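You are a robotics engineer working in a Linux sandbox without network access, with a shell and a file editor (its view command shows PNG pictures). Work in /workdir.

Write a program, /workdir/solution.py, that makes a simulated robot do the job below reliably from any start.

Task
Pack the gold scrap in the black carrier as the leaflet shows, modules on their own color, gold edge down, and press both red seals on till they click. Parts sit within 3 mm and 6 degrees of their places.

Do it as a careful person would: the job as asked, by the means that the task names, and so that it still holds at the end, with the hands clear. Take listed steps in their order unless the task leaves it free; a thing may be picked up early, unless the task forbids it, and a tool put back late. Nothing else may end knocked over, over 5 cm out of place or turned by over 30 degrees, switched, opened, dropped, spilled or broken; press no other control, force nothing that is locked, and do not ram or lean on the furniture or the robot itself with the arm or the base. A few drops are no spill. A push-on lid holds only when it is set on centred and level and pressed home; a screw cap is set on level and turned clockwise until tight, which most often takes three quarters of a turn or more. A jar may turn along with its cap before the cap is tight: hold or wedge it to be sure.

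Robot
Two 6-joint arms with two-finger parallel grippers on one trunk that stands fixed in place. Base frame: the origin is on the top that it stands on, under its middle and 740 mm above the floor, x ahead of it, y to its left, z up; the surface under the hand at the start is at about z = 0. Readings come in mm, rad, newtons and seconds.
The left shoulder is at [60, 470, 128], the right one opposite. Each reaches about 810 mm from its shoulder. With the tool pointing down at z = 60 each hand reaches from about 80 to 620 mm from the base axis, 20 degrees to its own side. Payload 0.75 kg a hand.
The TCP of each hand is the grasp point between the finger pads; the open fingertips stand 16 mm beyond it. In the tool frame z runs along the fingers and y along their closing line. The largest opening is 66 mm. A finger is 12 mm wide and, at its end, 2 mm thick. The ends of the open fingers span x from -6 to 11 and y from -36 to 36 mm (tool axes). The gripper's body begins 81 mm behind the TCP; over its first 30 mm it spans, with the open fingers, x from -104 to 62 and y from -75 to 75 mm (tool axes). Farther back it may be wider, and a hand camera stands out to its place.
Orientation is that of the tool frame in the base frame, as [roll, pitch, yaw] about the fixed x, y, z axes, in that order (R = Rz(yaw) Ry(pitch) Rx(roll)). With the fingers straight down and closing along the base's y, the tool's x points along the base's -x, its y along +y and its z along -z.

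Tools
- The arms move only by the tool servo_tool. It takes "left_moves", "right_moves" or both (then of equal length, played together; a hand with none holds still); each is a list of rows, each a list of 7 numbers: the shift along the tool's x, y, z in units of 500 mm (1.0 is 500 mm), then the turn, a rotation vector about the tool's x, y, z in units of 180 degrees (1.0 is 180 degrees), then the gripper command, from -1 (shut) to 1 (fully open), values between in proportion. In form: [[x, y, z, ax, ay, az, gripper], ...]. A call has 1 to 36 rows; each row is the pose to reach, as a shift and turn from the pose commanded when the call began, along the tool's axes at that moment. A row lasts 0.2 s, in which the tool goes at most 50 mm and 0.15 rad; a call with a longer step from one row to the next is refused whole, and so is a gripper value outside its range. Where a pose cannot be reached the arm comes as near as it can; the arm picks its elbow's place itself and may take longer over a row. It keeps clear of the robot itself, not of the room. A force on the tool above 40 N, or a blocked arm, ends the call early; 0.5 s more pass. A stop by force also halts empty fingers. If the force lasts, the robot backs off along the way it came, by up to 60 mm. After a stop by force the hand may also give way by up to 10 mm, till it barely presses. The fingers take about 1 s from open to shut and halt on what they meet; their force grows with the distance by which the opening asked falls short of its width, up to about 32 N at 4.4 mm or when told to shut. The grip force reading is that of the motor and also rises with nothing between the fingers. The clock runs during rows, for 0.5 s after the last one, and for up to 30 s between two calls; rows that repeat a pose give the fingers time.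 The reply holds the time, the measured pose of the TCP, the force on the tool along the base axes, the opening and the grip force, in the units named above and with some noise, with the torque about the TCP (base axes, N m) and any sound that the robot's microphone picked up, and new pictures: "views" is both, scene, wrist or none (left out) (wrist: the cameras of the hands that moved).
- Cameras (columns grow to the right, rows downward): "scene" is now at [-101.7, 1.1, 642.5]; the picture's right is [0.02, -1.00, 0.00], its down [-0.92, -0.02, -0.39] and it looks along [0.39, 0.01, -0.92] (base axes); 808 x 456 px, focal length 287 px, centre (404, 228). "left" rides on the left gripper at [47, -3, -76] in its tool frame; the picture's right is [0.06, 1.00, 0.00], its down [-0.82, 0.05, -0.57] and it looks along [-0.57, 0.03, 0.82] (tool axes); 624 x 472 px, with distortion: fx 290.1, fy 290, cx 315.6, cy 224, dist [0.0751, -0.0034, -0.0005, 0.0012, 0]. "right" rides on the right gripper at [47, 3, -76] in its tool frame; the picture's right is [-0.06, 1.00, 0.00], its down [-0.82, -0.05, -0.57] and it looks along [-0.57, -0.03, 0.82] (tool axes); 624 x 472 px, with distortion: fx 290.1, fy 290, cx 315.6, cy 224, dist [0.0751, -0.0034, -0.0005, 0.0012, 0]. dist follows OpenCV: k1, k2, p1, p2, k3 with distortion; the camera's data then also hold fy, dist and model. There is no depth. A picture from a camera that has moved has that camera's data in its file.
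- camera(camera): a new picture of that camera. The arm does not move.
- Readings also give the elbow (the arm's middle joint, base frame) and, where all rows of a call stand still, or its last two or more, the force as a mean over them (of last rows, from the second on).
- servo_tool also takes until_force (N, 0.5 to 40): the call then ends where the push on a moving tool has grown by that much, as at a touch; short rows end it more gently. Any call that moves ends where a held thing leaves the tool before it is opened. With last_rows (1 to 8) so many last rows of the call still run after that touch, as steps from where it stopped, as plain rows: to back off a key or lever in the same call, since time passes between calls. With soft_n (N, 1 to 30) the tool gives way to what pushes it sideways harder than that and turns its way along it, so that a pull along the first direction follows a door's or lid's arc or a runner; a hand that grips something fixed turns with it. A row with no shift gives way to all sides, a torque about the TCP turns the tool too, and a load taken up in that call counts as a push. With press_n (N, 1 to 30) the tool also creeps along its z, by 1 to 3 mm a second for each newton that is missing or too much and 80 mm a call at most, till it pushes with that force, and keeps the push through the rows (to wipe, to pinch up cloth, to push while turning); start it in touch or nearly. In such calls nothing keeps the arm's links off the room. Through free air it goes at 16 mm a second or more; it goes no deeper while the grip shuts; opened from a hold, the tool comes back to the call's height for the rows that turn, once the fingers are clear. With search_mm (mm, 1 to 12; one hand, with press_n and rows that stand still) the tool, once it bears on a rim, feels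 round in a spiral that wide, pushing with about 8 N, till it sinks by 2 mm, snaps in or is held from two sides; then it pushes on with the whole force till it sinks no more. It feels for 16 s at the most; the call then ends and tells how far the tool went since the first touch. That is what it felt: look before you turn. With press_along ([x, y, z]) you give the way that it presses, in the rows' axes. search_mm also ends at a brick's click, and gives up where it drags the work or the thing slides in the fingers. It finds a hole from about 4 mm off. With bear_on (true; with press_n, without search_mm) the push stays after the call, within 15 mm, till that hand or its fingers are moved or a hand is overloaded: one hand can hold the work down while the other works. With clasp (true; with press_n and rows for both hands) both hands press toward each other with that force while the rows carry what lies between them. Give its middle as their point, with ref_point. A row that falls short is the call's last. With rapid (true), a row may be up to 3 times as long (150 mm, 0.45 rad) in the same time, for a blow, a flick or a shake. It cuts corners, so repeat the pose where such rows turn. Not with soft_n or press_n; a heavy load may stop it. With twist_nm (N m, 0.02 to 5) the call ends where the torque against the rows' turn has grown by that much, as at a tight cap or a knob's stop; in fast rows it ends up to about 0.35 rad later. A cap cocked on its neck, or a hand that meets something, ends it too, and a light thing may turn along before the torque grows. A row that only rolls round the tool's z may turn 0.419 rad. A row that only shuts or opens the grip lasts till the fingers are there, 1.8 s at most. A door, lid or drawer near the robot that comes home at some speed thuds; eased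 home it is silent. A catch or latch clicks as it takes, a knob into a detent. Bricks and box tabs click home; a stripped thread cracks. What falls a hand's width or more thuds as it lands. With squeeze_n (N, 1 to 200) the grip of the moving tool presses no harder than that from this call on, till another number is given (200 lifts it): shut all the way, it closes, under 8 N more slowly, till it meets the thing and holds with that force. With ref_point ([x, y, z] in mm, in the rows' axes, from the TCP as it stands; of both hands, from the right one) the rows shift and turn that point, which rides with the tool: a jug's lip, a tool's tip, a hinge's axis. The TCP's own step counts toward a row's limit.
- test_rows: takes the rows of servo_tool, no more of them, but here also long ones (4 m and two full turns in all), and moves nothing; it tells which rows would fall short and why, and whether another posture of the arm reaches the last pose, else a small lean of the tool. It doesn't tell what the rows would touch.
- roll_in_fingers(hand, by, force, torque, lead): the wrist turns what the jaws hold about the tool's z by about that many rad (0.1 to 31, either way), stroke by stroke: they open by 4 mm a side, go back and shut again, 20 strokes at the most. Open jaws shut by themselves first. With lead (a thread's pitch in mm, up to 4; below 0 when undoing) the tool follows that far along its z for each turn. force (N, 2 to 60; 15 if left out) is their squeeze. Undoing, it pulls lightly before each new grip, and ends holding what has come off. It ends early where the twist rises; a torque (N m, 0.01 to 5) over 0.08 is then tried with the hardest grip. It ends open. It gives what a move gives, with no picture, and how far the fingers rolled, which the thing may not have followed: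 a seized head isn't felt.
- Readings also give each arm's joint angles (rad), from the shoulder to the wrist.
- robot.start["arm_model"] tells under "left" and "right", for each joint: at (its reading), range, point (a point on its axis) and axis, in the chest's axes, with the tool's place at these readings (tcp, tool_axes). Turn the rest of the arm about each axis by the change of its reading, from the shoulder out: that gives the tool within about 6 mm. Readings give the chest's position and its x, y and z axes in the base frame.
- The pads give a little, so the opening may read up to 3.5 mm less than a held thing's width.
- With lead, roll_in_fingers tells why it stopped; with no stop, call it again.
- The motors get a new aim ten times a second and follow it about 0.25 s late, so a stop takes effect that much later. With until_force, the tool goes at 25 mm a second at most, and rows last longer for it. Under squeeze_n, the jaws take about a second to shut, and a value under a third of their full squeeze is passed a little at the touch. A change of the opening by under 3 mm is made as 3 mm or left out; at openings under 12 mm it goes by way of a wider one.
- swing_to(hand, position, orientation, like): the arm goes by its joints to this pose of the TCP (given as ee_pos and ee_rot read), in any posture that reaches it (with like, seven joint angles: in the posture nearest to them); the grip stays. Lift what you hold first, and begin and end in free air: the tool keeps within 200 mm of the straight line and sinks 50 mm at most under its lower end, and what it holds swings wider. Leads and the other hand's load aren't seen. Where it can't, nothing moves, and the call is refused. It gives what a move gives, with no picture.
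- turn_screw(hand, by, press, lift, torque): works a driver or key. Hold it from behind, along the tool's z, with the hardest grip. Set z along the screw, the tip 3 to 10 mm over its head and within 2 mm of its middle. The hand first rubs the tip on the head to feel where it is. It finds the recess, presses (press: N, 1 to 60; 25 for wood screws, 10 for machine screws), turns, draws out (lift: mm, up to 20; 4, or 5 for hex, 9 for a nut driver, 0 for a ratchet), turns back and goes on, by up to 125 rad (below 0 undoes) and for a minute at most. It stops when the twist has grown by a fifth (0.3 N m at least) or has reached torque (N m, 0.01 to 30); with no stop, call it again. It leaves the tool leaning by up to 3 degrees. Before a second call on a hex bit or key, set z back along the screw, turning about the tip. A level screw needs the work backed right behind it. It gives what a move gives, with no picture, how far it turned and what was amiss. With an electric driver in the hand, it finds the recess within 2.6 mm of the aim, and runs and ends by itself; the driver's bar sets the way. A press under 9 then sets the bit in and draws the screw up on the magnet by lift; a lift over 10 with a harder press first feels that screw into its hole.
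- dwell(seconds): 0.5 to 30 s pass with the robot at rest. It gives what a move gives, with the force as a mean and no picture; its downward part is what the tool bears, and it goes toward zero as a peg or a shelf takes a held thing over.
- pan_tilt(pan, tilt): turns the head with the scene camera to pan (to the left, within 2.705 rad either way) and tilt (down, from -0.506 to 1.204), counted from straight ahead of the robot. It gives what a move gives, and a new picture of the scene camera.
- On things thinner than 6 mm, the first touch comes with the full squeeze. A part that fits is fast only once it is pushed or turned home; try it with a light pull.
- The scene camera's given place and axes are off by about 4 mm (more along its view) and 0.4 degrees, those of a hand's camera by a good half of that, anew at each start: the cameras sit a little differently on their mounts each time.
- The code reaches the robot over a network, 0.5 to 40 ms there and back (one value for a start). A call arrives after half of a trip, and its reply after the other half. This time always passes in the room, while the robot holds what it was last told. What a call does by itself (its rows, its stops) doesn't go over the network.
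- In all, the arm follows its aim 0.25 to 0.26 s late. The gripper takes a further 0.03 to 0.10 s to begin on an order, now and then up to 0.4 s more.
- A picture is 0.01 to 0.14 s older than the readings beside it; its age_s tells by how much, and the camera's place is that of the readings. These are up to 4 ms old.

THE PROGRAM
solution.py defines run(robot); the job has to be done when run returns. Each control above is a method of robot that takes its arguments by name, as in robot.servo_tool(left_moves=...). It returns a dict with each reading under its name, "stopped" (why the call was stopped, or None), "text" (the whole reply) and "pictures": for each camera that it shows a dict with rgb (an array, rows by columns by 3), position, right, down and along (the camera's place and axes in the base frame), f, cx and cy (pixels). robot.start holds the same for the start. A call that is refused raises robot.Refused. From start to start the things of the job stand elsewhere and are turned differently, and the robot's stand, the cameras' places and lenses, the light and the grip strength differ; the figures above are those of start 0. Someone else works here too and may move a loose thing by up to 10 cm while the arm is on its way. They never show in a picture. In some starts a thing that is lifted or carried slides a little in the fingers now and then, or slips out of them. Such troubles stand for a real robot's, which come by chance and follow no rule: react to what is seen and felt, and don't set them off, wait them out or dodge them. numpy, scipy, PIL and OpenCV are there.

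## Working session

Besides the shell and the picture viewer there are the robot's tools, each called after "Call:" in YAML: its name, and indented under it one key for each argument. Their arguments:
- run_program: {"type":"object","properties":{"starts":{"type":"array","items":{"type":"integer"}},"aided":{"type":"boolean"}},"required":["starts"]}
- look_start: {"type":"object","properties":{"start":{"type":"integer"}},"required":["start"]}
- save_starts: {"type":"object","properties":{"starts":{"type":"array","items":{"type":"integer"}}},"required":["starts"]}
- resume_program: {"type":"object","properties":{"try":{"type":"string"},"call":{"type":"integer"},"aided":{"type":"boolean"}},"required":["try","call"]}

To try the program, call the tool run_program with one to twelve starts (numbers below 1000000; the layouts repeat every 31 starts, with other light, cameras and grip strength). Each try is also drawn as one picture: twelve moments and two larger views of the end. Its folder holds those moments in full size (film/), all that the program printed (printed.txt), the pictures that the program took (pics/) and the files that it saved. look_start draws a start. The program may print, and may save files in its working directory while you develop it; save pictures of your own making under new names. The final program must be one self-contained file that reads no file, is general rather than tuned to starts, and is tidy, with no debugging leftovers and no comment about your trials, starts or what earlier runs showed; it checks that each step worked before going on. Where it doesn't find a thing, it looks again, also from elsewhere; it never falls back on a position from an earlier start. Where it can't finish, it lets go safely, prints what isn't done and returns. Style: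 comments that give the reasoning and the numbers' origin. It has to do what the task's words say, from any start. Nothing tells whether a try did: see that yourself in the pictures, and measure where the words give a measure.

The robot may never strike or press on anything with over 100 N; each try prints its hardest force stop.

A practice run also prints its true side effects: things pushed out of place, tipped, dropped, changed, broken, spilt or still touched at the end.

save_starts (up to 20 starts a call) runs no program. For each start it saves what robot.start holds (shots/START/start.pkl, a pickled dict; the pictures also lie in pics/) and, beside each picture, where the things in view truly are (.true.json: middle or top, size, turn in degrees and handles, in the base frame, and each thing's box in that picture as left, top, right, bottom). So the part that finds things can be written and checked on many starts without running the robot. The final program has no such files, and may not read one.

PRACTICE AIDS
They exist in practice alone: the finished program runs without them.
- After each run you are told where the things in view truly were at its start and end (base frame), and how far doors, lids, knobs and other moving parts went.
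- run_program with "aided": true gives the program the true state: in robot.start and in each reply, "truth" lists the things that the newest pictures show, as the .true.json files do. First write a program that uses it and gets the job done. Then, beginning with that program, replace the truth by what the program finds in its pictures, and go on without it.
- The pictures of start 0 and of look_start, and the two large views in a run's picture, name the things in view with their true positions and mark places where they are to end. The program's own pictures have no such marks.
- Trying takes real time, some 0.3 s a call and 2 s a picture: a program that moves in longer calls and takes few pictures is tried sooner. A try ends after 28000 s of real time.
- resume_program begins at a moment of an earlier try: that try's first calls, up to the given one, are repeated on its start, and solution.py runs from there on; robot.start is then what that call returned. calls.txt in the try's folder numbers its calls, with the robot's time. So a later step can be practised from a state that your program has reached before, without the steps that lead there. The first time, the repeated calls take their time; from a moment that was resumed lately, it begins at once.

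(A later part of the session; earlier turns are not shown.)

Call:
run_program:
  starts: [335]
  aided: true

```text
start 335: the program ran to its end; ended at 1930 s after 1114 calls; force stops 0; side effects: none; picture: runs/046_start335/film.png
truly, at the start (base frame, mm): shipping carrier middle [282.0, -104.0, 26.0], turned 171.0 degrees; memory module middle [285.0, -331.0, 23.0], turned -90.0 degrees; memory module middle [285.0, -409.0, 23.0], turned -90.0 degrees; memory module middle [285.0, -357.0, 23.0], turned -90.0 degrees; memory module middle [285.0, -435.0, 23.0], turned -90.0 degrees; memory module middle [285.0, -305.0, 23.0], turned -90.0 degrees; memory module middle [285.0, -383.0, 23.0], turned -90.0 degrees; large ceramic chip middle [428.0, -278.0, 20.0], turned -83.0 degrees; large ceramic chip middle [431.0, -420.0, 20.0], turned -93.0 degrees; small ceramic chip middle [435.0, -363.0, 17.0], turned -86.0 degrees; small ceramic chip middle [420.0, -480.0, 20.0], turned -95.0 degrees; keeper bar middle [225.0, 72.0, 8.0], turned -5.0 degrees; carrier lid middle [226.0, 269.0, 37.0], turned -179.0 degrees; press seal middle [450.0, 92.0, 9.0], turned -78.0 degrees; press seal middle [504.0, -270.0, 9.0], turned -147.0 degrees
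truly, at the end (base frame, mm): shipping carrier middle [281.0, -109.0, 26.0], turned 172.0 degrees; memory module middle [379.0, -123.0, 23.0], turned 171.0 degrees; memory module middle [348.0, -77.0, 36.0], turned -3.0 degrees; memory module middle [360.0, -120.0, 23.0], turned -8.0 degrees; memory module middle [280.0, -108.0, 23.0], turned -8.0 degrees; memory module middle [320.0, -114.0, 23.0], turned 172.0 degrees; memory module middle [300.0, -112.0, 23.0], turned 172.0 degrees; large ceramic chip middle [239.0, -64.0, 18.0], turned 81.0 degrees; large ceramic chip middle [227.0, -138.0, 18.0], turned 82.0 degrees; small ceramic chip middle [189.0, -56.0, 18.0], turned -9.0 degrees; small ceramic chip middle [177.0, -131.0, 18.0], turned -8.0 degrees; keeper bar middle [329.0, -117.0, 50.0], turned 171.0 degrees; carrier lid middle [226.0, 269.0, 37.0], turned -179.0 degrees; press seal middle [450.0, 92.0, 9.0], turned -78.0 degrees; press seal middle [504.0, -270.0, 9.0], turned -147.0 degrees
the bar does not go down into its place
the bar does not go down into its place
the bar does not go down into its place
the bar does not go down into its place
the bar does not sit right
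the bar does not go down into its place
the bar does not sit right
the bar does not sit right
the bar does not go down into its place
the bar does not sit right
the bar does not sit right
the bar does not sit right
Not done: bar, lid, seal, seal
```

```bash
cd /workdir && grep -n -E "PACK|TROUBLE|!!|verify|insert|END" runs/046_start335/log.txt | cut -c1-190 | head -70; grep -c sent runs/046_start335/log.txt; grep sent runs/046_start335/log.txt | awk -F'|' '$2>13' | cut -c1-220 | head -40
```

```text
95: 148.2 #57 PACK green module2 [-100.    0.    8.] yaw 90.0 tilt 0.0
108: 173.6 #66 insert right [-100.    0.    8.] yaw 90.0 tilt 0.0
169: 226.5 #101 verify green module2 [-100.    0.    8.] yaw 90.0 tilt 0.0 [<<run_path>.View object at 0x7fc404ae7570>, <<run_path>.Vie
173: 226.5 #101 PACK green module1 [-80.   0.   8.] yaw 90.0 tilt 0.0
191: 281.1 #115 insert right [-80.   0.   8.] yaw -90.0 tilt 0.0
253: 333.1 #151 verify green module1 [-80.   0.   8.] yaw -90.0 tilt 0.0 [<<run_path>.View object at 0x7fc404b4b6b0>, <<run_path>.Vie
257: 333.1 #151 PACK green module0 [-60.   0.   8.] yaw 90.0 tilt 0.0
271: 374.0 #163 insert right [-60.   0.   8.] yaw -90.0 tilt 0.0
305: 416.1 #188 verify green module0 [-60.   0.   8.] yaw -90.0 tilt 0.0 [<<run_path>.View object at 0x7fc404b480f0>]
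308: 416.1 #188 PACK blue module2 [-40.   0.   8.] yaw 90.0 tilt 0.0
319: 432.6 #197 insert right [-40.   0.   8.] yaw 90.0 tilt 0.0
379: 476.6 #232 verify blue module2 [-40.   0.   8.] yaw 90.0 tilt 0.0 [<<run_path>.View object at 0x7fc404afff70>, <<run_path>.Vie
383: 476.6 #232 PACK blue module1 [-20.   0.   8.] yaw 90.0 tilt 0.0
395: 493.7 #241 insert right [-20.   0.   8.] yaw 90.0 tilt 0.0
459: 547.3 #280 verify blue module1 [-20.   0.   8.] yaw 90.0 tilt 0.0 [<<run_path>.View object at 0x7fc407907570>, <<run_path>.Vie
463: 547.3 #280 PACK blue module0 [0. 0. 8.] yaw 90.0 tilt 0.0
475: 563.4 #288 insert right [0. 0. 8.] yaw -90.0 tilt 0.0
538: 613.4 #325 verify blue module0 [0. 0. 8.] yaw -90.0 tilt 0.0 [<<run_path>.View object at 0x7fc404b49950>, <<run_path>.Vie
542: 613.4 #325 PACK large chip1 [ 48.  -38.   13.4] yaw 0.0 tilt 0.0
556: 632.7 #335 insert right [ 48.  -38.   13.4] yaw 0.0 tilt 0.0
611: 682.7 #366 verify large chip1 [ 48.  -38.   13.4] yaw 0.0 tilt 0.0 [<<run_path>.View object at 0x7fc404ae4910>]
614: 682.7 #366 PACK large chip0 [48.  38.  13.4] yaw 0.0 tilt 0.0
628: 702.1 #376 insert right [48.  38.  13.4] yaw 0.0 tilt 0.0
696: 746.0 #404 verify large chip0 [48.  38.  13.4] yaw 0.0 tilt 0.0 [<<run_path>.View object at 0x7fc404ae4910>]
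699: 746.0 #404 PACK small chip1 [ 99.  -38.   13.4] yaw 0.0 tilt 0.0
714: 768.5 #415 insert right [ 99.  -38.   13.4] yaw 90.0 tilt 0.0
748: 787.4 #429 verify small chip1 [ 99.  -38.   13.4] yaw 90.0 tilt 0.0 [<<run_path>.View object at 0x7fc404b498b0>]
751: 787.4 #429 PACK small chip0 [99.  38.  13.4] yaw 0.0 tilt 0.0
764: 804.3 #439 insert right [99.  38.  13.4] yaw 90.0 tilt 0.0
802: 823.6 #453 verify small chip0 [99.  38.  13.4] yaw 90.0 tilt 0.0 [<<run_path>.View object at 0x7fc404b499f0>]
805: 823.6 #453 PACK bar0 [-50.   0.  38.] yaw 0.0 tilt 0.0
821: 850.8 #464 insert right [-50.   0.  38.] yaw 180.0 tilt 0.0
935: 925.9 #510 TROUBLE the bar does not go down into its place
937: 925.9 #510 PACK bar0 [-50.   0.  38.] yaw 0.0 tilt 0.0
939: 925.9 #510 insert right [-50.   0.  38.] yaw 0.0 tilt 0.0
1048: 986.6 #553 TROUBLE the bar does not go down into its place
1050: 986.6 #553 PACK bar0 [-50.   0.  38.] yaw 0.0 tilt 0.0
1052: 986.6 #553 insert right [-50.   0.  38.] yaw 180.0 tilt 0.0
1165:1059.9 #600 TROUBLE the bar does not go down into its place
1167:1059.9 #600 PACK bar0 [-50.   0.  38.] yaw 0.0 tilt 0.0
1216:1168.7 #637 insert right [-50.   0.  38.] yaw 0.0 tilt 0.0
1326:1234.8 #680 TROUBLE the bar does not go down into its place
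1328:1234.8 #680 PACK bar0 [-50.   0.  38.] yaw 0.0 tilt 0.0
1330:1234.8 #680 insert right [-50.   0.  38.] yaw 180.0 tilt 0.0
1444:1304.8 #729 verify bar0 [-50.   0.  38.] yaw 180.0 tilt 0.0 [<<run_path>.View object at 0x7fc404b487d0>, <<run_path>.Vie
1455:1315.9 #734 TROUBLE the bar does not sit right
1457:1315.9 #734 PACK bar0 [-50.   0.  38.] yaw 0.0 tilt 0.0
1470:1330.9 #743 insert right [-50.   0.  38.] yaw 180.0 tilt 0.0
1625:1432.9 #810 TROUBLE the bar does not go down into its place
1627:1432.9 #810 PACK bar0 [-50.   0.  38.] yaw 0.0 tilt 0.0
1629:1432.9 #810 insert right [-50.   0.  38.] yaw 0.0 tilt 0.0
1723:1514.1 #855 verify bar0 [-50.   0.  38.] yaw 0.0 tilt 0.0 [<<run_path>.View object at 0x7fc404b49d10>, <<run_path>.Vie
1735:1525.8 #860 TROUBLE the bar does not sit right
1737:1525.8 #860 PACK bar0 [-50.   0.  38.] yaw 0.0 tilt 0.0
1752:1550.9 #871 insert right [-50.   0.  38.] yaw 0.0 tilt 0.0
1855:1611.3 #918 verify bar0 [-50.   0.  38.] yaw 0.0 tilt 0.0 [<<run_path>.View object at 0x7fc404b49a90>, <<run_path>.Vie
1866:1622.4 #923 TROUBLE the bar does not sit right
1868:1622.4 #923 PACK bar0 [-50.   0.  38.] yaw 0.0 tilt 0.0
1884:1647.9 #934 insert right [-50.   0.  38.] yaw 0.0 tilt 0.0
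1986:1713.3 #977 TROUBLE the bar does not go down into its place
1988:1713.3 #977 PACK bar0 [-50.   0.  38.] yaw 0.0 tilt 0.0
1990:1713.3 #977 insert right [-50.   0.  38.] yaw 180.0 tilt 0.0
2058:1757.9 #1010 verify bar0 [-50.   0.  38.] yaw 180.0 tilt 0.0 [<<run_path>.View object at 0x7fc404ae7a70>, <<run_path>.Vie
2070:1769.7 #1015 TROUBLE the bar does not sit right
2072:1769.7 #1015 PACK bar0 [-50.   0.  38.] yaw 0.0 tilt 0.0
2086:1789.6 #1024 insert right [-50.   0.  38.] yaw 180.0 tilt 0.0
2151:1830.7 #1055 verify bar0 [-50.   0.  38.] yaw 180.0 tilt 0.0 [<<run_path>.View object at 0x7fc404b48190>, <<run_path>.Vie
2162:1842.0 #1060 TROUBLE the bar does not sit right
2164:1842.0 #1060 PACK bar0 [-50.   0.  38.] yaw 0.0 tilt 0.0
2180:1867.7 #1071 insert right [-50.   0.  38.] yaw 180.0 tilt 0.0
292
 225.2 #98   sent r n6 lag [ -2. -25.  -8.   1.  12.  -6.] mm [ -0.   1. -15.] |15| q [ 0.93  0.58  1.08 -0.12  1.46  2.66] q4max 1.46 q4min 1.32 held None
 632.7 #334   sent r n6 lag [  0. -26. -14.  -0.   5.   6.] mm [ -3.  -2. -15.] |15| q [ 0.51  0.25  1.66 -0.08  1.18  0.39] q4max 1.18 q4min 1.03 held large chip
 674.3 #359   sent r n3 lag [  4. -26. -17.   0.   5.   5.] mm [ -0.  -6. -16.] |18| q [ 1.2   0.39  1.55 -0.08  1.16 -1.8 ] q4max 1.16 q4min 1.10 held large chip
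 681.8 #364   sent r n6 lag [  3. -21. -25.  -2.  15.   6.] mm [ -1.  -5. -17.] |17| q [ 1.19  0.36  1.5  -0.07  1.24 -1.8 ] q4max 1.24 q4min 1.10 held None
 682.7 #365   sent r n1 lag [  3. -22. -19.  -2.   8.   5.] mm [ -1.  -5. -15.] |16| q [ 1.19  0.36  1.5  -0.07  1.24 -1.8 ] q4max 1.24 q4min 1.24 held None
 702.1 #375   sent r n6 lag [  2. -22. -23.  -2.  13.   5.] mm [ -6.  -1. -15.] |16| q [ 0.16  0.13  1.84 -0.08  1.14  0.22] q4max 1.14 q4min 0.98 held large chip
 732.5 #394   sent r n3 lag [  5. -21. -22.  -1.  10.   6.] mm [ -1.  -7. -14.] |15| q [ 1.15  0.19  1.87 -0.08  1.05 -1.85] q4max 1.05 q4min 0.99 held large chip
 737.4 #397   sent r n3 lag [  5. -24. -16.  -0.   8.   7.] mm [ -0.  -6. -13.] |15| q [ 1.18  0.18  1.89 -0.15  1.03 -1.78] q4max 1.03 q4min 0.97 held large chip
 744.9 #402   sent r n6 lag [  5. -25. -14.  -2.   5.   7.] mm [ -0.  -5. -13.] |14| q [ 1.18  0.14  1.84 -0.16  1.1  -1.78] q4max 1.10 q4min 0.95 held None
 768.5 #414   sent r n6 lag [  1. -22. -18.  -5.   5.  18.] mm [ -6.   0. -13.] |14| q [0.02 0.18 1.88 0.5  1.13 1.27] q4max 1.13 q4min 1.00 held small chip
 786.5 #427   sent r n6 lag [  2. -26. -17.   1.   6.   2.] mm [ -0.  -5. -16.] |17| q [ 1.31  0.33  1.55 -0.12  1.21  1.47] q4max 1.21 q4min 1.07 held None
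 787.4 #428   sent r n1 lag [  3. -25. -13.   1.   1.   4.] mm [  0.  -5. -15.] |16| q [ 1.31  0.33  1.55 -0.12  1.21  1.47] q4max 1.21 q4min 1.21 held None
 822.5 #451   sent r n6 lag [  1. -23. -15.  -1.   1.  -0.] mm [ -1.  -5. -13.] |14| q [ 1.35  0.1   1.9  -0.26  1.1   1.58] q4max 1.10 q4min 0.95 held None
 840.5 #456   sent r n5 lag [  1. -42.  12.   3.  -6.  10.] mm [  1.  -1. -20.] |20| q [ 1.44  0.82  0.84 -0.43  1.46 -1.58] q4max 1.82 q4min 1.46 held None
 841.8 #458   sent r n1 lag [  1. -40.   9.  -2.  -4.  10.] mm [  0.  -1. -20.] |20| q [ 1.44  0.82  0.84 -0.43  1.46 -1.58] q4max 1.46 q4min 1.46 held None
 850.8 #463   sent r n6 lag [ -1. -28. -21.   3.   5. -10.] mm [ -1.  -4. -22.] |22| q [ 1.44  0.79  0.83 -0.43  1.45 -1.56] q4max 1.45 q4min 1.32 held bar
 885.0 #482   sent r n3 lag [  3. -21. -23.  -1.  13.  -4.] mm [ -2.  -5. -17.] |17| q [ 1.13  0.27  1.68 -0.47  1.05 -1.68] q4max 1.05 q4min 0.99 held bar
 890.7 #486   sent r n3 lag [  3. -17. -27.  -1.  13.  -2.] mm [ -2.  -6. -16.] |17| q [ 1.13  0.27  1.68 -0.47  1.05 -1.68] q4max 1.05 q4min 1.00 held bar
 896.8 #490   sent r n3 lag [  4. -17. -30.  -2.  21.   4.] mm [ -2.  -5. -17.] |18| q [ 1.13  0.27  1.68 -0.47  1.06 -1.69] q4max 1.06 q4min 1.00 held bar
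 902.5 #494   sent r n3 lag [  2. -17. -27.   0.  13.  -1.] mm [ -2.  -5. -16.] |17| q [ 1.13  0.27  1.68 -0.47  1.05 -1.69] q4max 1.05 q4min 0.99 held bar
 908.4 #498   sent r n3 lag [  2. -16. -33.   2.  20.  -1.] mm [ -2.  -6. -17.] |18| q [ 1.13  0.27  1.68 -0.47  1.05 -1.68] q4max 1.05 q4min 1.00 held bar
 914.2 #502   sent r n3 lag [  2. -12. -40.   3.  23.  -7.] mm [ -3.  -7. -17.] |19| q [ 1.13  0.26  1.69 -0.48  1.04 -1.68] q4max 1.04 q4min 0.99 held bar
 920.0 #506   sent r n3 lag [  3. -11. -35.   1.  16.  -5.] mm [ -3.  -7. -16.] |17| q [ 1.14  0.26  1.7  -0.49  1.04 -1.67] q4max 1.04 q4min 0.98 held bar
 925.9 #510   sent r n3 lag [  0. -21. -23.   0.   8.  -8.] mm [ -3.  -5. -16.] |17| q [ 1.14  0.26  1.7  -0.5   1.04 -1.66] q4max 1.04 q4min 0.99 held bar
 946.9 #525   sent r n3 lag [ -1. -23. -25.  -3.  10.  11.] mm [ -4.  -3. -17.] |18| q [0.81 0.51 1.28 0.22 1.51 0.9 ] q4max 1.51 q4min 1.46 held bar
 952.6 #529   sent r n3 lag [ -1. -30. -12.  -1.   0.  12.] mm [ -3.  -3. -17.] |17| q [0.81 0.51 1.28 0.22 1.51 0.9 ] q4max 1.51 q4min 1.46 held bar
 958.2 #533   sent r n3 lag [ -0. -21. -28.   0.  10.  18.] mm [ -4.  -4. -17.] |18| q [0.81 0.51 1.28 0.22 1.51 0.9 ] q4max 1.51 q4min 1.46 held bar
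 963.9 #537   sent r n3 lag [  1. -23. -24.   0.  10.  15.] mm [ -3.  -4. -17.] |18| q [0.8  0.52 1.27 0.23 1.53 0.9 ] q4max 1.53 q4min 1.47 held bar
 969.5 #541   sent r n3 lag [ -1. -26. -21.  -1.   9.  11.] mm [ -3.  -3. -17.] |18| q [0.8  0.52 1.27 0.23 1.52 0.9 ] q4max 1.52 q4min 1.47 held bar
 975.4 #545   sent r n3 lag [ -0. -27. -16.  -0.   2.  12.] mm [ -3.  -3. -16.] |17| q [0.8  0.51 1.28 0.23 1.52 0.9 ] q4max 1.52 q4min 1.46 held bar
 981.0 #549   sent r n3 lag [ -1. -23. -20.  -0.   6.  10.] mm [ -4.  -3. -16.] |17| q [0.8  0.52 1.27 0.23 1.52 0.9 ] q4max 1.52 q4min 1.47 held bar
 986.6 #553   sent r n3 lag [ -1. -25. -19.   0.   2.  10.] mm [ -4.  -4. -16.] |17| q [0.81 0.52 1.27 0.23 1.52 0.9 ] q4max 1.52 q4min 1.47 held bar
1019.1 #572   sent r n3 lag [  3. -19. -23.  -0.  13.  -3.] mm [ -2.  -5. -15.] |16| q [ 1.14  0.27  1.68 -0.5   1.06 -1.66] q4max 1.06 q4min 1.00 held bar
1024.9 #576   sent r n3 lag [  2. -17. -30.   1.  14. -11.] mm [ -2.  -6. -17.] |18| q [ 1.14  0.27  1.68 -0.5   1.06 -1.67] q4max 1.06 q4min 1.01 held bar
1030.8 #580   sent r n3 lag [  1. -19. -25.   1.  10.  -9.] mm [ -2.  -5. -16.] |17| q [ 1.14  0.27  1.69 -0.5   1.05 -1.67] q4max 1.05 q4min 1.00 held bar
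1036.6 #584   sent r n3 lag [  1. -21. -20.   0.   9.  -7.] mm [ -2.  -4. -15.] |16| q [ 1.14  0.27  1.69 -0.5   1.05 -1.66] q4max 1.05 q4min 1.00 held bar
1042.4 #588   sent r n3 lag [  2. -15. -26.  -3.  11.   1.] mm [ -3.  -5. -15.] |16| q [ 1.14  0.26  1.69 -0.51  1.05 -1.65] q4max 1.05 q4min 1.00 held bar
1048.2 #592   sent r n3 lag [  1. -17. -24.  -1.   6.  -3.] mm [ -3.  -6. -15.] |16| q [ 1.14  0.26  1.69 -0.51  1.05 -1.65] q4max 1.05 q4min 1.00 held bar
1054.2 #596   sent r n3 lag [  1. -17. -26.  -1.   9.  -4.] mm [ -3.  -6. -15.] |17| q [ 1.15  0.26  1.7  -0.52  1.05 -1.64] q4max 1.05 q4min 1.00 held bar
1058.1 #597   sent r n17 lag [ -6.  34.   3.   5. -14.  -1.] mm [-1.  2. 16.] |16| q [ 1.15  0.34  1.76 -0.54  0.96 -1.6 ] q4max 1.14 q4min 0.96 held bar
```

```bash
cd /workdir && ls && md5sum solution.py final_039.py && wc -l src/* && cat build.sh
```

```text
__pycache__
build.sh
dev
final_039.py
layouts.txt
pics
runs
shots
solution.py
src
src_013
src_017
src_018
src_019
src_024
src_028
src_032
src_034
src_038
start0
v
39eca1558a2b4234234dbdc9d31ffa0c  solution.py
73f25420165176c2975c247247e7004c  final_039.py
   137 src/s1_math.py
   288 src/s2_shapes.py
   383 src/s3_vision.py
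   171 src/s3b_hunt.py
   231 src/s4_arms.py
   379 src/s5_cell.py
   204 src/s6_plan.py
   493 src/s7_job.py
  2286 total
#!/bin/sh
cd /workdir; cat src/s[0-9]*.py > solution.py
[ "$1" = final ] || cat dev/debug.py $1 >> solution.py
python3 -m py_compile solution.py && wc -l solution.py
```

```bash
cd /workdir && cat src/s7_job.py
```

```text
# ----------------------------------------------------------------------------
# The job
# ----------------------------------------------------------------------------
# The leaflet's steps: what goes where, in the carrier's frame.
STEPS = ([(MODULES[i // 3], shift(x, 0, FLOOR) @ turn(2, np.pi / 2)) for i, x in enumerate(SLOT_X)]
         + [(kind, shift(PAD_X[kind], y, PAD_TOP)) for kind in PAD_X for y in (-PAD_Y, PAD_Y)]
         + [("bar", shift(BAR_X, 0, FLOOR + MODULE_HEIGHT)), ("lid", shift(z=FLOOR))]
         + [("seal", shift(x, 0, SEAL_SEAT)) for x in (-STUD_X, STUD_X)])
# How far above its seat each kind first meets the carrier.
ENTRY = {"green module": SLOT_TOP - FLOOR, "blue module": SLOT_TOP - FLOOR,
         "large chip": GUIDE_TOP - PAD_TOP, "small chip": GUIDE_TOP - PAD_TOP,
         "bar": POST_TOP - FLOOR - MODULE_HEIGHT, "lid": STUD_TOP - FLOOR, "seal": STUD_TOP - SEAL_SEAT}
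# Below this height a part is in its guides, and drops the rest of the way when it is let go.
GUIDED = {kind: (0.75 if kind in MODULES else 0.4 if kind in CHIP_HALF else 0.6) * height
          for kind, height in ENTRY.items()}
# A part counts as down when no corner seems higher than this: the cameras tell heights to 1 or 2 mm,
# and a part that has missed its seat rests at its ENTRY.
DOWN_BY = {"green module": 8, "blue module": 8, "large chip": 2.7, "small chip": 2.7, "bar": 3.5, "lid": 8, "seal": 6.5}
# A load's pose in the tool frame: the pads fix all but sliding and pivoting between them.
IN_GRIP = np.array([1.5, 0.3, 1.5, 0.006, 0.03, 0.004])
SLID = np.array([4, 0.2, 4, 0.004, 0.02, 0.004])
JOSTLED = np.array([1.5, 1.5, 0, 0, 0, 0.01])               # the carrier is loose and yields to any push
LET_GO = np.array([1.5, 1.5, 2, 0.04, 0.04, 0.03])
SEAL_FORCES = range(8, 37, 4)       # seals take 5 to about 25 N, and the joints' friction swallows some
TRIES = 12


def footprint(thing):
    x, y, z, half_x, half_y, half_z = thing.shape.boxes[0]
    if thing.kind == "seal":
        half_x = half_y = 0
    return np.c_[rectangle(x, y, half_x, half_y), np.full(4, z - half_z)]


def slid(load):
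    """The doubt in a load's pose once it has touched something.  A round seal pivots most easily."""
    axis = EYE[1, :3] * (0.35 if load.kind == "seal" else 0.1)
    return np.vstack([np.diag(SLID), np.r_[np.cross(axis, load.local()[:3, 3] - TIP), axis]])


def outlook(T, away):
    """The pose, HOVER away from the grasp T, for a first look.

    Tipped toward its camera, the hand would look over the thing; so it draws back until the thing
    lies at most 25 mm toward the camera from the fingertips, some 28 degrees off the picture's middle.
    """
    side = T[:3, 0] - away * (T[:3, 0] @ away)
    excess = max(0, -HOVER * (T[:3, 0] @ away) - 25)
    return shift(*(HOVER * away + excess * side / (side @ side))) @ T


class Packer:
    def __init__(self, robot):
        self.cell = Cell(robot)
        self.kalman, self.watchers, self.steps = self.cell.kalman, [], list(STEPS)
        self.setbacks = 0       # troubles since the last pick

    # -- exact positioning ----------------------------------------------------
    def home_in(self, arm, target, points, tolerance, observe, away=UP):
        """Approach again and again until these tool points are within tolerance of their place."""
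        def miss():
            off = apply(arm.world(), points) - apply(target(), points)
            along = off @ away
            return max(norm(off - np.outer(along, away)).max() / tolerance, abs(along).max() / 2.5)

        first = shift(*(7 * away)) @ target()       # the first may miss by 6 mm any way
        arm.approach(first, away)
        arm.learn(first, 1.0)
        observe()
        short = []
        for attempt in range(14):
            arm.approach(target(), away)
            arm.learn(target(), 0.6 if attempt < 2 else 0.4)
            off = gap(arm.world(), target())[:3]
            short.append(off @ away > 4)        # twice what it scatters by
            if attempt and (norm(off) > 10 or all(short[-2:])):
                break                   # something is in the way
            allowed = 1 + max(0, attempt - 3) / 8
            if miss() < allowed:        # the readings alone show when to go round again
                observe()
                if miss() < 1.2 * allowed:
                    return
        raise Trouble(f"the {arm.side} hand does not settle where it should")

    def sight(self, arm, thing):
        """See the thing where it is expected.  One in the other hand is there for sure, however poorly it shows."""
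        held = isinstance(thing.parent, Arm)
        doubt = slid(thing) if held else STANDING if thing.kind in MODULES else PUSHED
        if not self.cell.track(self.cell.look(arm), thing, doubt, 0.3 if thing.kind in MODULES else 0.5) and not held:
            thing.lost = True
            raise Trouble(f"the {thing.kind} is not where it was")

    def check_grip(self, arm):
        thing = arm.held
        if arm.width < max(1.2, arm.grasp.width - 5):               # the pads give by up to 3.5 mm
            thing.put(thing.world(), ASKEW)
            thing.lost, arm.held = True, None
            raise Trouble(f"the {thing.kind} has slipped out")

    def check_load(self, arm, view):
        """See how the load sits in the fingers now."""
        self.check_grip(arm)
        self.kalman.loosen(arm.held.block, slid(arm.held) / 20)
        self.cell.track(view, arm.held, slid(arm.held), 0.35)
        arm.grasp.T = inv(arm.held.local())

    def check_own_load(self, arm):
        self.check_grip(arm)
        if not arm.grasp.on_rim:
            self.check_load(arm, self.cell.look(arm))

    # -- taking and leaving ---------------------------------------------------
    def take(self, arm, thing, grasp, away):
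        """From a first look at a distance to closed fingers."""
        def target(height):
            return shift(*(height * away)) @ thing.world() @ grasp.T

        arm.opening = OPEN
        thing.shunned.append((arm, target(0)))
        self.cell.make_room(arm, target(0))
        self.cell.travel(arm, outlook(target(0), away))
        self.sight(arm, thing)
        arm.grip(grasp.opening)
        tips = TIP + np.array([[0, -1, 0], [0, 1, 0]]) * grasp.opening / 2
        self.home_in(arm, lambda: target(6), tips, 1.8, lambda: None, away)
        # A module that lies flat is caught only by fingertips that slide along its support.
        arm.follow(arm.glide(target(6), target(-2 if thing.kind in MODULES and not grasp.on_rim else 0)))
        arm.grip(0)
        if not max(1.2, grasp.width - 5) < arm.width < grasp.width + 1.5:
            arm.grip(grasp.opening)
            arm.back_off(away, HOVER)
            thing.lost = thing.parent is None
            raise Trouble(f"the fingers missed the {thing.kind}")
        # Closing centres the thing and squares it to the pads; the rest stays as it was.
        in_hand = gap(inv(arm.world()) @ thing.world(), inv(grasp.T))
        thing.put(nudged(inv(grasp.T), in_hand * [1, 0, 1, 0, 1, 0]), IN_GRIP, arm)
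        arm.held, arm.grasp = thing, copy.copy(grasp)
        thing.shunned.pop()

    def pick(self, arm, thing, grasp):
        closing = (thing.world() @ grasp.T)[:3, 1]
        self.take(arm, thing, grasp, unit(UP - closing * closing[2]))   # as upright as the pads' gap allows
        self.setbacks = 0
        arm.back_off(UP, HOVER)
        self.check_own_load(arm)

    def release(self, arm):
        arm.press_down(0)               # stop pressing first, or the hand would jump as it opens
        thing, T = arm.held, arm.held.world()
        arm.grip(arm.grasp.opening)
        arm.held = None
        thing.put(T, LET_GO)
        arm.back_off(UP, HOVER)
        arm.grip(OPEN)

    def set_down(self, arm, spot):
        """Leave the load on a free spot of the table."""
        thing = arm.held
        self.cell.make_room(arm, spot @ inv(thing.local()))
        self.cell.travel(arm, raised(spot @ inv(thing.local()), HOVER))
        self.check_own_load(arm)
        T = spot @ inv(thing.local())
        self.home_in(arm, lambda: raised(T, 6), apply(thing.local(), footprint(thing)), 3, lambda: None)
        arm.follow(arm.glide(raised(T, 6), raised(T, -1)))
        self.release(arm)
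        thing.put(spot, RESTING)
        self.sight(arm, thing)

    def lay_down(self, arm):
        """Leave the load, if there is one, on the table, however it may lie then."""
        thing = arm.held
        plan = thing and Planner(self.cell, thing).resting()
        if plan:
            self.set_down(arm, plan[3])
            thing.lost = True

    def hand_over(self, giver, meeting, grasp):
        thing, taker, given = giver.held, self.cell.other(giver), giver.grasp
        self.cell.park(taker)
        self.cell.travel(giver, meeting @ inv(thing.local()))
        self.check_own_load(giver)
        self.take(taker, thing, grasp, -(thing.world() @ grasp.T)[:3, 2])
        giver.held = None
        giver.grip(given.opening)
        giver.back_off(-giver.world()[:3, 2], HOVER)
        giver.opening = OPEN
        self.cell.park(giver)
        self.check_own_load(taker)

    # -- seating --------------------------------------------------------------
    def post_watcher(self, arm, goal):
        """Bring the other hand's camera to where it sees the load at its goal from the side."""
        thing, other = arm.held, self.cell.other(arm)
        points = apply(goal, thing.shape.boxes[-2:, :3] if thing.kind == "lid" else thing.shape.boxes[:1, :3])
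        self.watchers = []
        if thing.kind in (*CHIP_HALF, "seal"):      # their own hand's camera sees these best
            return
        for point in sorted(points, key=lambda point: norm(point - other.shoulder)):      # the lid: one of its tabs
            def cost(camera):
                ray = camera[:3, 3] - point
                facing = abs(unit(ray) @ goal[:3, 1]) if thing.kind in MODULES else 1
                return norm(ray) / 100 + 6 * (1 - facing) if facing > 0.55 else np.inf

            found = self.cell.viewpoint(point, (220, 270, 320, 370), [other], cost,
                                        arm.work_space(goal @ inv(thing.local())))
            if found and self.cell.way(*found)[0] >= 0:
                other.opening = OPEN
                self.cell.travel(*found)
                self.watchers = [other]
                return

    def watch_carrier(self, eyes):
        """Pictures from these hands, in which the carrier must be where it was."""
        views = [self.cell.look(eye) for eye in eyes]
        if self.steps[0][0] in CHIP_HALF:
            # From close over a pad, little shows but the carrier's end, and a shadow can pass for that.
            for view, chip in itertools.product(views, self.cell.things):
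                if chip.packed and chip.kind in CHIP_HALF:
                    self.cell.track(view, chip, None)
        seen = [self.cell.track(view, self.cell.carrier, PUSHED, 0.6) for view in views]
        if False in seen and True not in seen:
            self.cell.carrier.lost = True
            raise Trouble("the carrier is not where it was")
        return views

    def observe(self, arm):
        """Refine the carrier and the arm's load with both cameras."""
        eyes = self.watchers + [arm]
        self.check_grip(arm)
        for eye, view in zip(eyes, self.watch_carrier(eyes)):
            if eye is not arm or not arm.grasp.on_rim:
                self.check_load(arm, view)

    def misfit(self, thing, seat):
        """How far each corner of the thing is from its place."""
        return apply(thing.world(), footprint(thing)) - apply(self.cell.carrier.world() @ seat, footprint(thing))

    def way_in(self, arm, seat):
        """The load's poses, in the carrier's frame, from just above its seat to a light push on it."""
        depth = ENTRY[arm.held.kind]
        if arm.held.kind not in MODULES:
            halt = [3] * (arm.held.kind == "seal")      # a seal that has missed its stud bears no push
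            return [raised(seat, height) for height in [depth + 4] + halt + [-1]]
        # The slot's end walls have no lead-in and leave about 1 mm of play.  So the module dips by
        # 4 degrees, its lower corner goes in 2 mm short of the wall, and a slant brings that corner
        # against the wall before the other one, 9 mm higher, goes in.  Levelling it swings the wrist
        # and makes the hand stray by 3 mm, so that waits until both corners are between the walls.
        end = np.sign(arm.grasp.T[0, 3])
        dipped = shift(end * MODULE_HALF) @ turn(1, end * 4 * DEG) @ shift(-end * MODULE_HALF)
        slant = [seat @ shift(end * along, 0, depth - sunk) @ dipped for along, sunk in ((-4, -4), (2.3, 10), (2, 15))]
        return slant + [raised(seat, -4)]

    def lower(self, arm, seat):
        """Bring the load down into its seat.

        The hand scatters by about 1 mm, as much as the seats' play, and its joints' slack swallows any
        small correction.  So a load that lands on a rim is lifted and brought down anew.
        """
        thing, carrier, way = arm.held, self.cell.carrier, self.way_in(arm, seat)

        def tool(T):
            return carrier.world() @ T @ inv(thing.local())

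        self.cell.make_room(arm, tool(seat))
        self.cell.travel(arm, raised(tool(way[0]), 42))
        self.post_watcher(arm, carrier.world() @ seat)
        self.observe(arm)
        away = carrier.world()[:3, :3] @ unit(gap(way[0], way[1])[:3])
        fickle = thing.kind in (*MODULES, "seal")       # these pivot in the fingers when they miss
        # Unless it succeeds, this pose is shunned; a fickle part has but one go a time, so it gets a second.
        shunned = list(thing.shunned)
        thing.shunned += [(arm, tool(seat))] * (self.setbacks > 0 or not fickle)
        self.home_in(arm, lambda: tool(way[0]), apply(thing.local(), footprint(thing)), 1.1 if fickle else 1.5,
                     lambda: self.observe(arm), away)

        def descend(a, b, anew):
            down = arm.glide(tool(a), tool(b))
            if anew:
                arm.approach(tool(a), away, down)
            else:
                arm.follow(down)
            self.kalman.loosen(carrier.block, JOSTLED)
            self.observe(arm)
            heights = self.misfit(thing, seat)[:, 2]
            height = heights.max() if b is way[-1] else heights.min()
            return height < GUIDED[thing.kind] or thing.kind == "seal" and self.cell.clicked

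        for attempt in range(1 if fickle else 8):
            if all(descend(a, b, attempt > 0) for a, b in zip(way, way[1:])):
                thing.shunned = shunned
                return
            miss = gap(carrier.world() @ seat, thing.world()) * [1, 1, 0, 0, 0, 1]
            if not fickle:
                arm.learn(nudged(thing.world(), miss) @ inv(thing.local()), 0.5)
            arm.back_off(UP, 30)
        raise Trouble(f"the {thing.kind} does not go down into its place")

    def press(self, arm):
        """Press on a seal, no harder than it takes to make it click."""
        limit = 26 if arm.held else 36      # beyond the first it slides in the fingers; at 40 N the robot stops
        with contextlib.suppress(Collision):
            for force in SEAL_FORCES:
                if not self.cell.clicked and norm(arm.reply[arm.side + "_force"]) < limit:
                    arm.press_down(force)

    def insert(self, arm, seat):
        thing = arm.held
        self.lower(arm, seat)
        if thing.kind == "seal":
            self.press(arm)
        self.release(arm)
        self.kalman.loosen(self.cell.carrier.block, JOSTLED)
        thing.put(seat, LET_GO, self.cell.carrier)
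        self.verify(thing, seat, self.watch_carrier(self.watchers + [arm]))

    def press_home(self, seal):
        """Press a seal that sits on its stud, but has not clicked, with shut fingertips."""
        _, arm, grasp = min(Planner(self.cell, seal).holds, key=lambda hold: hold[0], default=(None,) * 3)
        if not arm:
            raise Trouble("no hand gets at the seal")

        # Leaning tips touch with one corner.  Off the seal's middle, it would cock the seal on its stud.
        corner = TIP - (4.8 * np.sign(round(grasp.T[2, 0], 1)), 0, 0)

        def above():    # that corner 7 mm over its top
            return seal.world() @ pose(grasp.T[:3, :3], (0, 0, SEAL_HEIGHT + 7)) @ shift(*-corner)

        arm.opening = OPEN
        self.cell.make_room(arm, above())
        self.cell.travel(arm, raised(above(), 45))
        self.sight(arm, seal)
        arm.grip(0)
        self.home_in(arm, above, corner[None], 1.2, lambda: None)
        arm.follow(arm.glide(above(), raised(above(), -9)))
        self.press(arm)
        arm.press_down(0)
        arm.back_off(UP, HOVER)
        if not self.cell.clicked:
            raise Trouble("the seal has not clicked")

    def in_place(self, thing, seat):
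        """Whether the thing, as last seen, is down in this seat."""
        # The seats leave 1 mm of play, so a part that is down and near is within the task's 3 mm.
        near = (20, 6) if thing.kind in MODULES else 5      # where a module is along its length is hard to read

        def fits(T):
            off = self.misfit(thing, T)
            aside = abs(off[:, :2] @ (self.cell.carrier.world() @ T)[:2, :2]).max(0)
            height = off[:, 2].max() - min(0, off[:, 2].min())      # no corner can really be below its seat
            return height < DOWN_BY[thing.kind] and (aside < near).all()

        standing = not (thing.lost or isinstance(thing.parent, Arm)) and thing.world()[2, 2] > 0.9
        return standing and any(map(fits, turned_copies(thing.kind, seat)))

    def verify(self, thing, seat, views):
        """Tell from these pictures, or else from a new one, whether a part is down in its seat.

        Pulling at a part that sits right would do harm, so the fit is not let loose: the seated pose
        is weighed only against those with one end or both caught on the seat's rim.
        """
        cell, height = self.cell, ENTRY[thing.kind]
        tip, lean = np.arcsin(height / 2 / thing.shape.boxes[0, 3]), min(0.1, 3 / thing.shape.extent)
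        doubt = np.array([1.5, 1.5, 2.5, lean, lean, 0.03])

        def support(T):
            thing.put(T, doubt, cell.carrier)
            fits = [Fit(self.kalman, view, thing, cell.things) for view in views]
            return sum(fit.evidence - fit.surprise / 10 for fit in fits) + 0.5 * (T is seat)

        perched = [raised(seat, height)] + [raised(seat, height / 2) @ turn(axis, side * tip) for side in (-1, 1)
                                            for axis in ((0, 1) if thing.kind in CHIP_HALF else (1,))]
        for last in (False, True):
            thing.put(max([seat] + perched, key=support), doubt, cell.carrier)
            seen = any([cell.track(view, thing, None, 0.35) for view in views])
            if seen and self.in_place(thing, seat):
                thing.put(seat, LET_GO / 2, cell.carrier)
                return
            if not last:
                cameras = [view.world() for view in views]
                views = [cell.look_at(thing.centre(), 190 + thing.shape.extent / 2, unlike=cameras)]
                cell.track(views[0], cell.carrier, PUSHED, 0.6)
        thing.lost = not seen
        raise Trouble(f"the {thing.kind} does not sit right")

    # -- the steps ------------------------------------------------------------
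    def fetch(self, thing, seat):
        """Get the thing into a hand that can seat it, if need be by way of the other hand or the table."""
        for _ in range(4):
            planner = Planner(self.cell, thing)
            goals = turned_copies(thing.kind, self.cell.carrier.world() @ seat)
            plan = direct = planner.direct(planner.holds, goals)
            if not direct or direct[0] > 7:     # awkward: a stretched arm, a steep lean or a tight squeeze
                passing = thing.kind in MODULES or thing.kind == "bar" and thing.world()[2, 2] < 0.5
                detour = planner.handover(goals) if passing else planner.relay(goals)
                if detour and (not direct or detour[0] + 5 < direct[0]):
                    plan = detour
            plan = plan or planner.resting()
            if not plan:
                thing.lost = not isinstance(thing.parent, Arm)      # a new look may place it better
                break
            _, arm, grasp, *place = plan
            if not arm.held:
                self.pick(arm, thing, grasp)
            if plan is direct:
                return
            (self.hand_over if len(place) == 2 else self.set_down)(arm, *place)
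        raise Trouble(f"no hand can bring the {thing.kind} to its place")

    def pack(self, thing, seat):
        cell = self.cell
        if isinstance(thing.parent, Arm) and self.setbacks >= 3:    # it may not sit in the fingers as it seems to
            self.lay_down(thing.parent)
        for lost in (t for t in (cell.carrier, thing) if t.lost):
            cell.find(lost, lost.centre())
        seats = turned_copies(thing.kind, seat)
        if self.in_place(thing, seat) or thing.kind == "seal" and cell.clicked:
            self.verify(thing, min(seats, key=lambda T: norm(gap(cell.carrier.world() @ T, thing.world())[3:])), [])
        else:
            self.fetch(thing, seat)
            arm, planner = thing.parent, Planner(cell, thing)

            def cost(option):
                T = cell.carrier.world() @ option
                return reach_cost(arm, T @ arm.grasp.T) + planner.risk(arm, T, arm.grasp)

            self.insert(arm, min(seats, key=cost))
        if thing.kind == "seal" and not cell.clicked:
            self.press_home(thing)
        thing.packed = True

    def regroup(self):
        """After a trouble: note what has been lost and get the hands clear of the things."""
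        for arm in self.cell.arms:
            arm.lead = -SAG
            with contextlib.suppress(Trouble):
                if arm.world()[2, 3] < 75:
                    arm.back_off(UP, 50)
            try:
                if arm.held:
                    self.check_grip(arm)
            except Trouble as trouble:
                print(trouble)

    def persist(self, step, *arguments):
        """Try a step again and again, but do not keep running into something."""
        tries = TRIES
        while True:
            try:
                return step(*arguments)
            except Trouble as trouble:
                print(trouble)
                self.setbacks += 1
                self.regroup()
                tries -= TRIES / 3 if isinstance(trouble, Collision) else 1
                if tries <= 0:
                    raise

    def work(self):
        cell = self.cell
        for arm in cell.arms:
            arm.swing(arm.park_pose())
            arm.parked = True
        self.persist(cell.survey_table)
        for arm in cell.arms:
            self.persist(cell.calibrate, arm)
        self.persist(cell.survey_rack)
        self.persist(cell.survey_chips)
        while self.steps:
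            kind, seat = self.steps[0]
            goal = (cell.carrier.world() @ seat)[:3, 3]
            thing = min((t for t in cell.all(kind) if not t.packed), key=lambda t: (t.lost, norm(t.centre() - goal)))
            cell.clicked = False
            self.persist(self.pack, thing, seat)
            self.steps.pop(0)

    def finish(self):
        """Lay down whatever is still held and take the hands away."""
        for arm in self.cell.arms:
            with contextlib.suppress(Trouble):
                self.persist(self.lay_down, arm)
        for arm in self.cell.arms:
            with contextlib.suppress(Trouble):
                self.cell.park(arm)


def run(robot):
    packer = Packer(robot)
    try:
        with contextlib.suppress(Trouble):      # each trouble has been printed as it came
            packer.work()
    finally:
        packer.finish()
        print("Not done: " + ", ".join(kind for kind, _ in packer.steps) if packer.steps else "Packed and sealed.")
```

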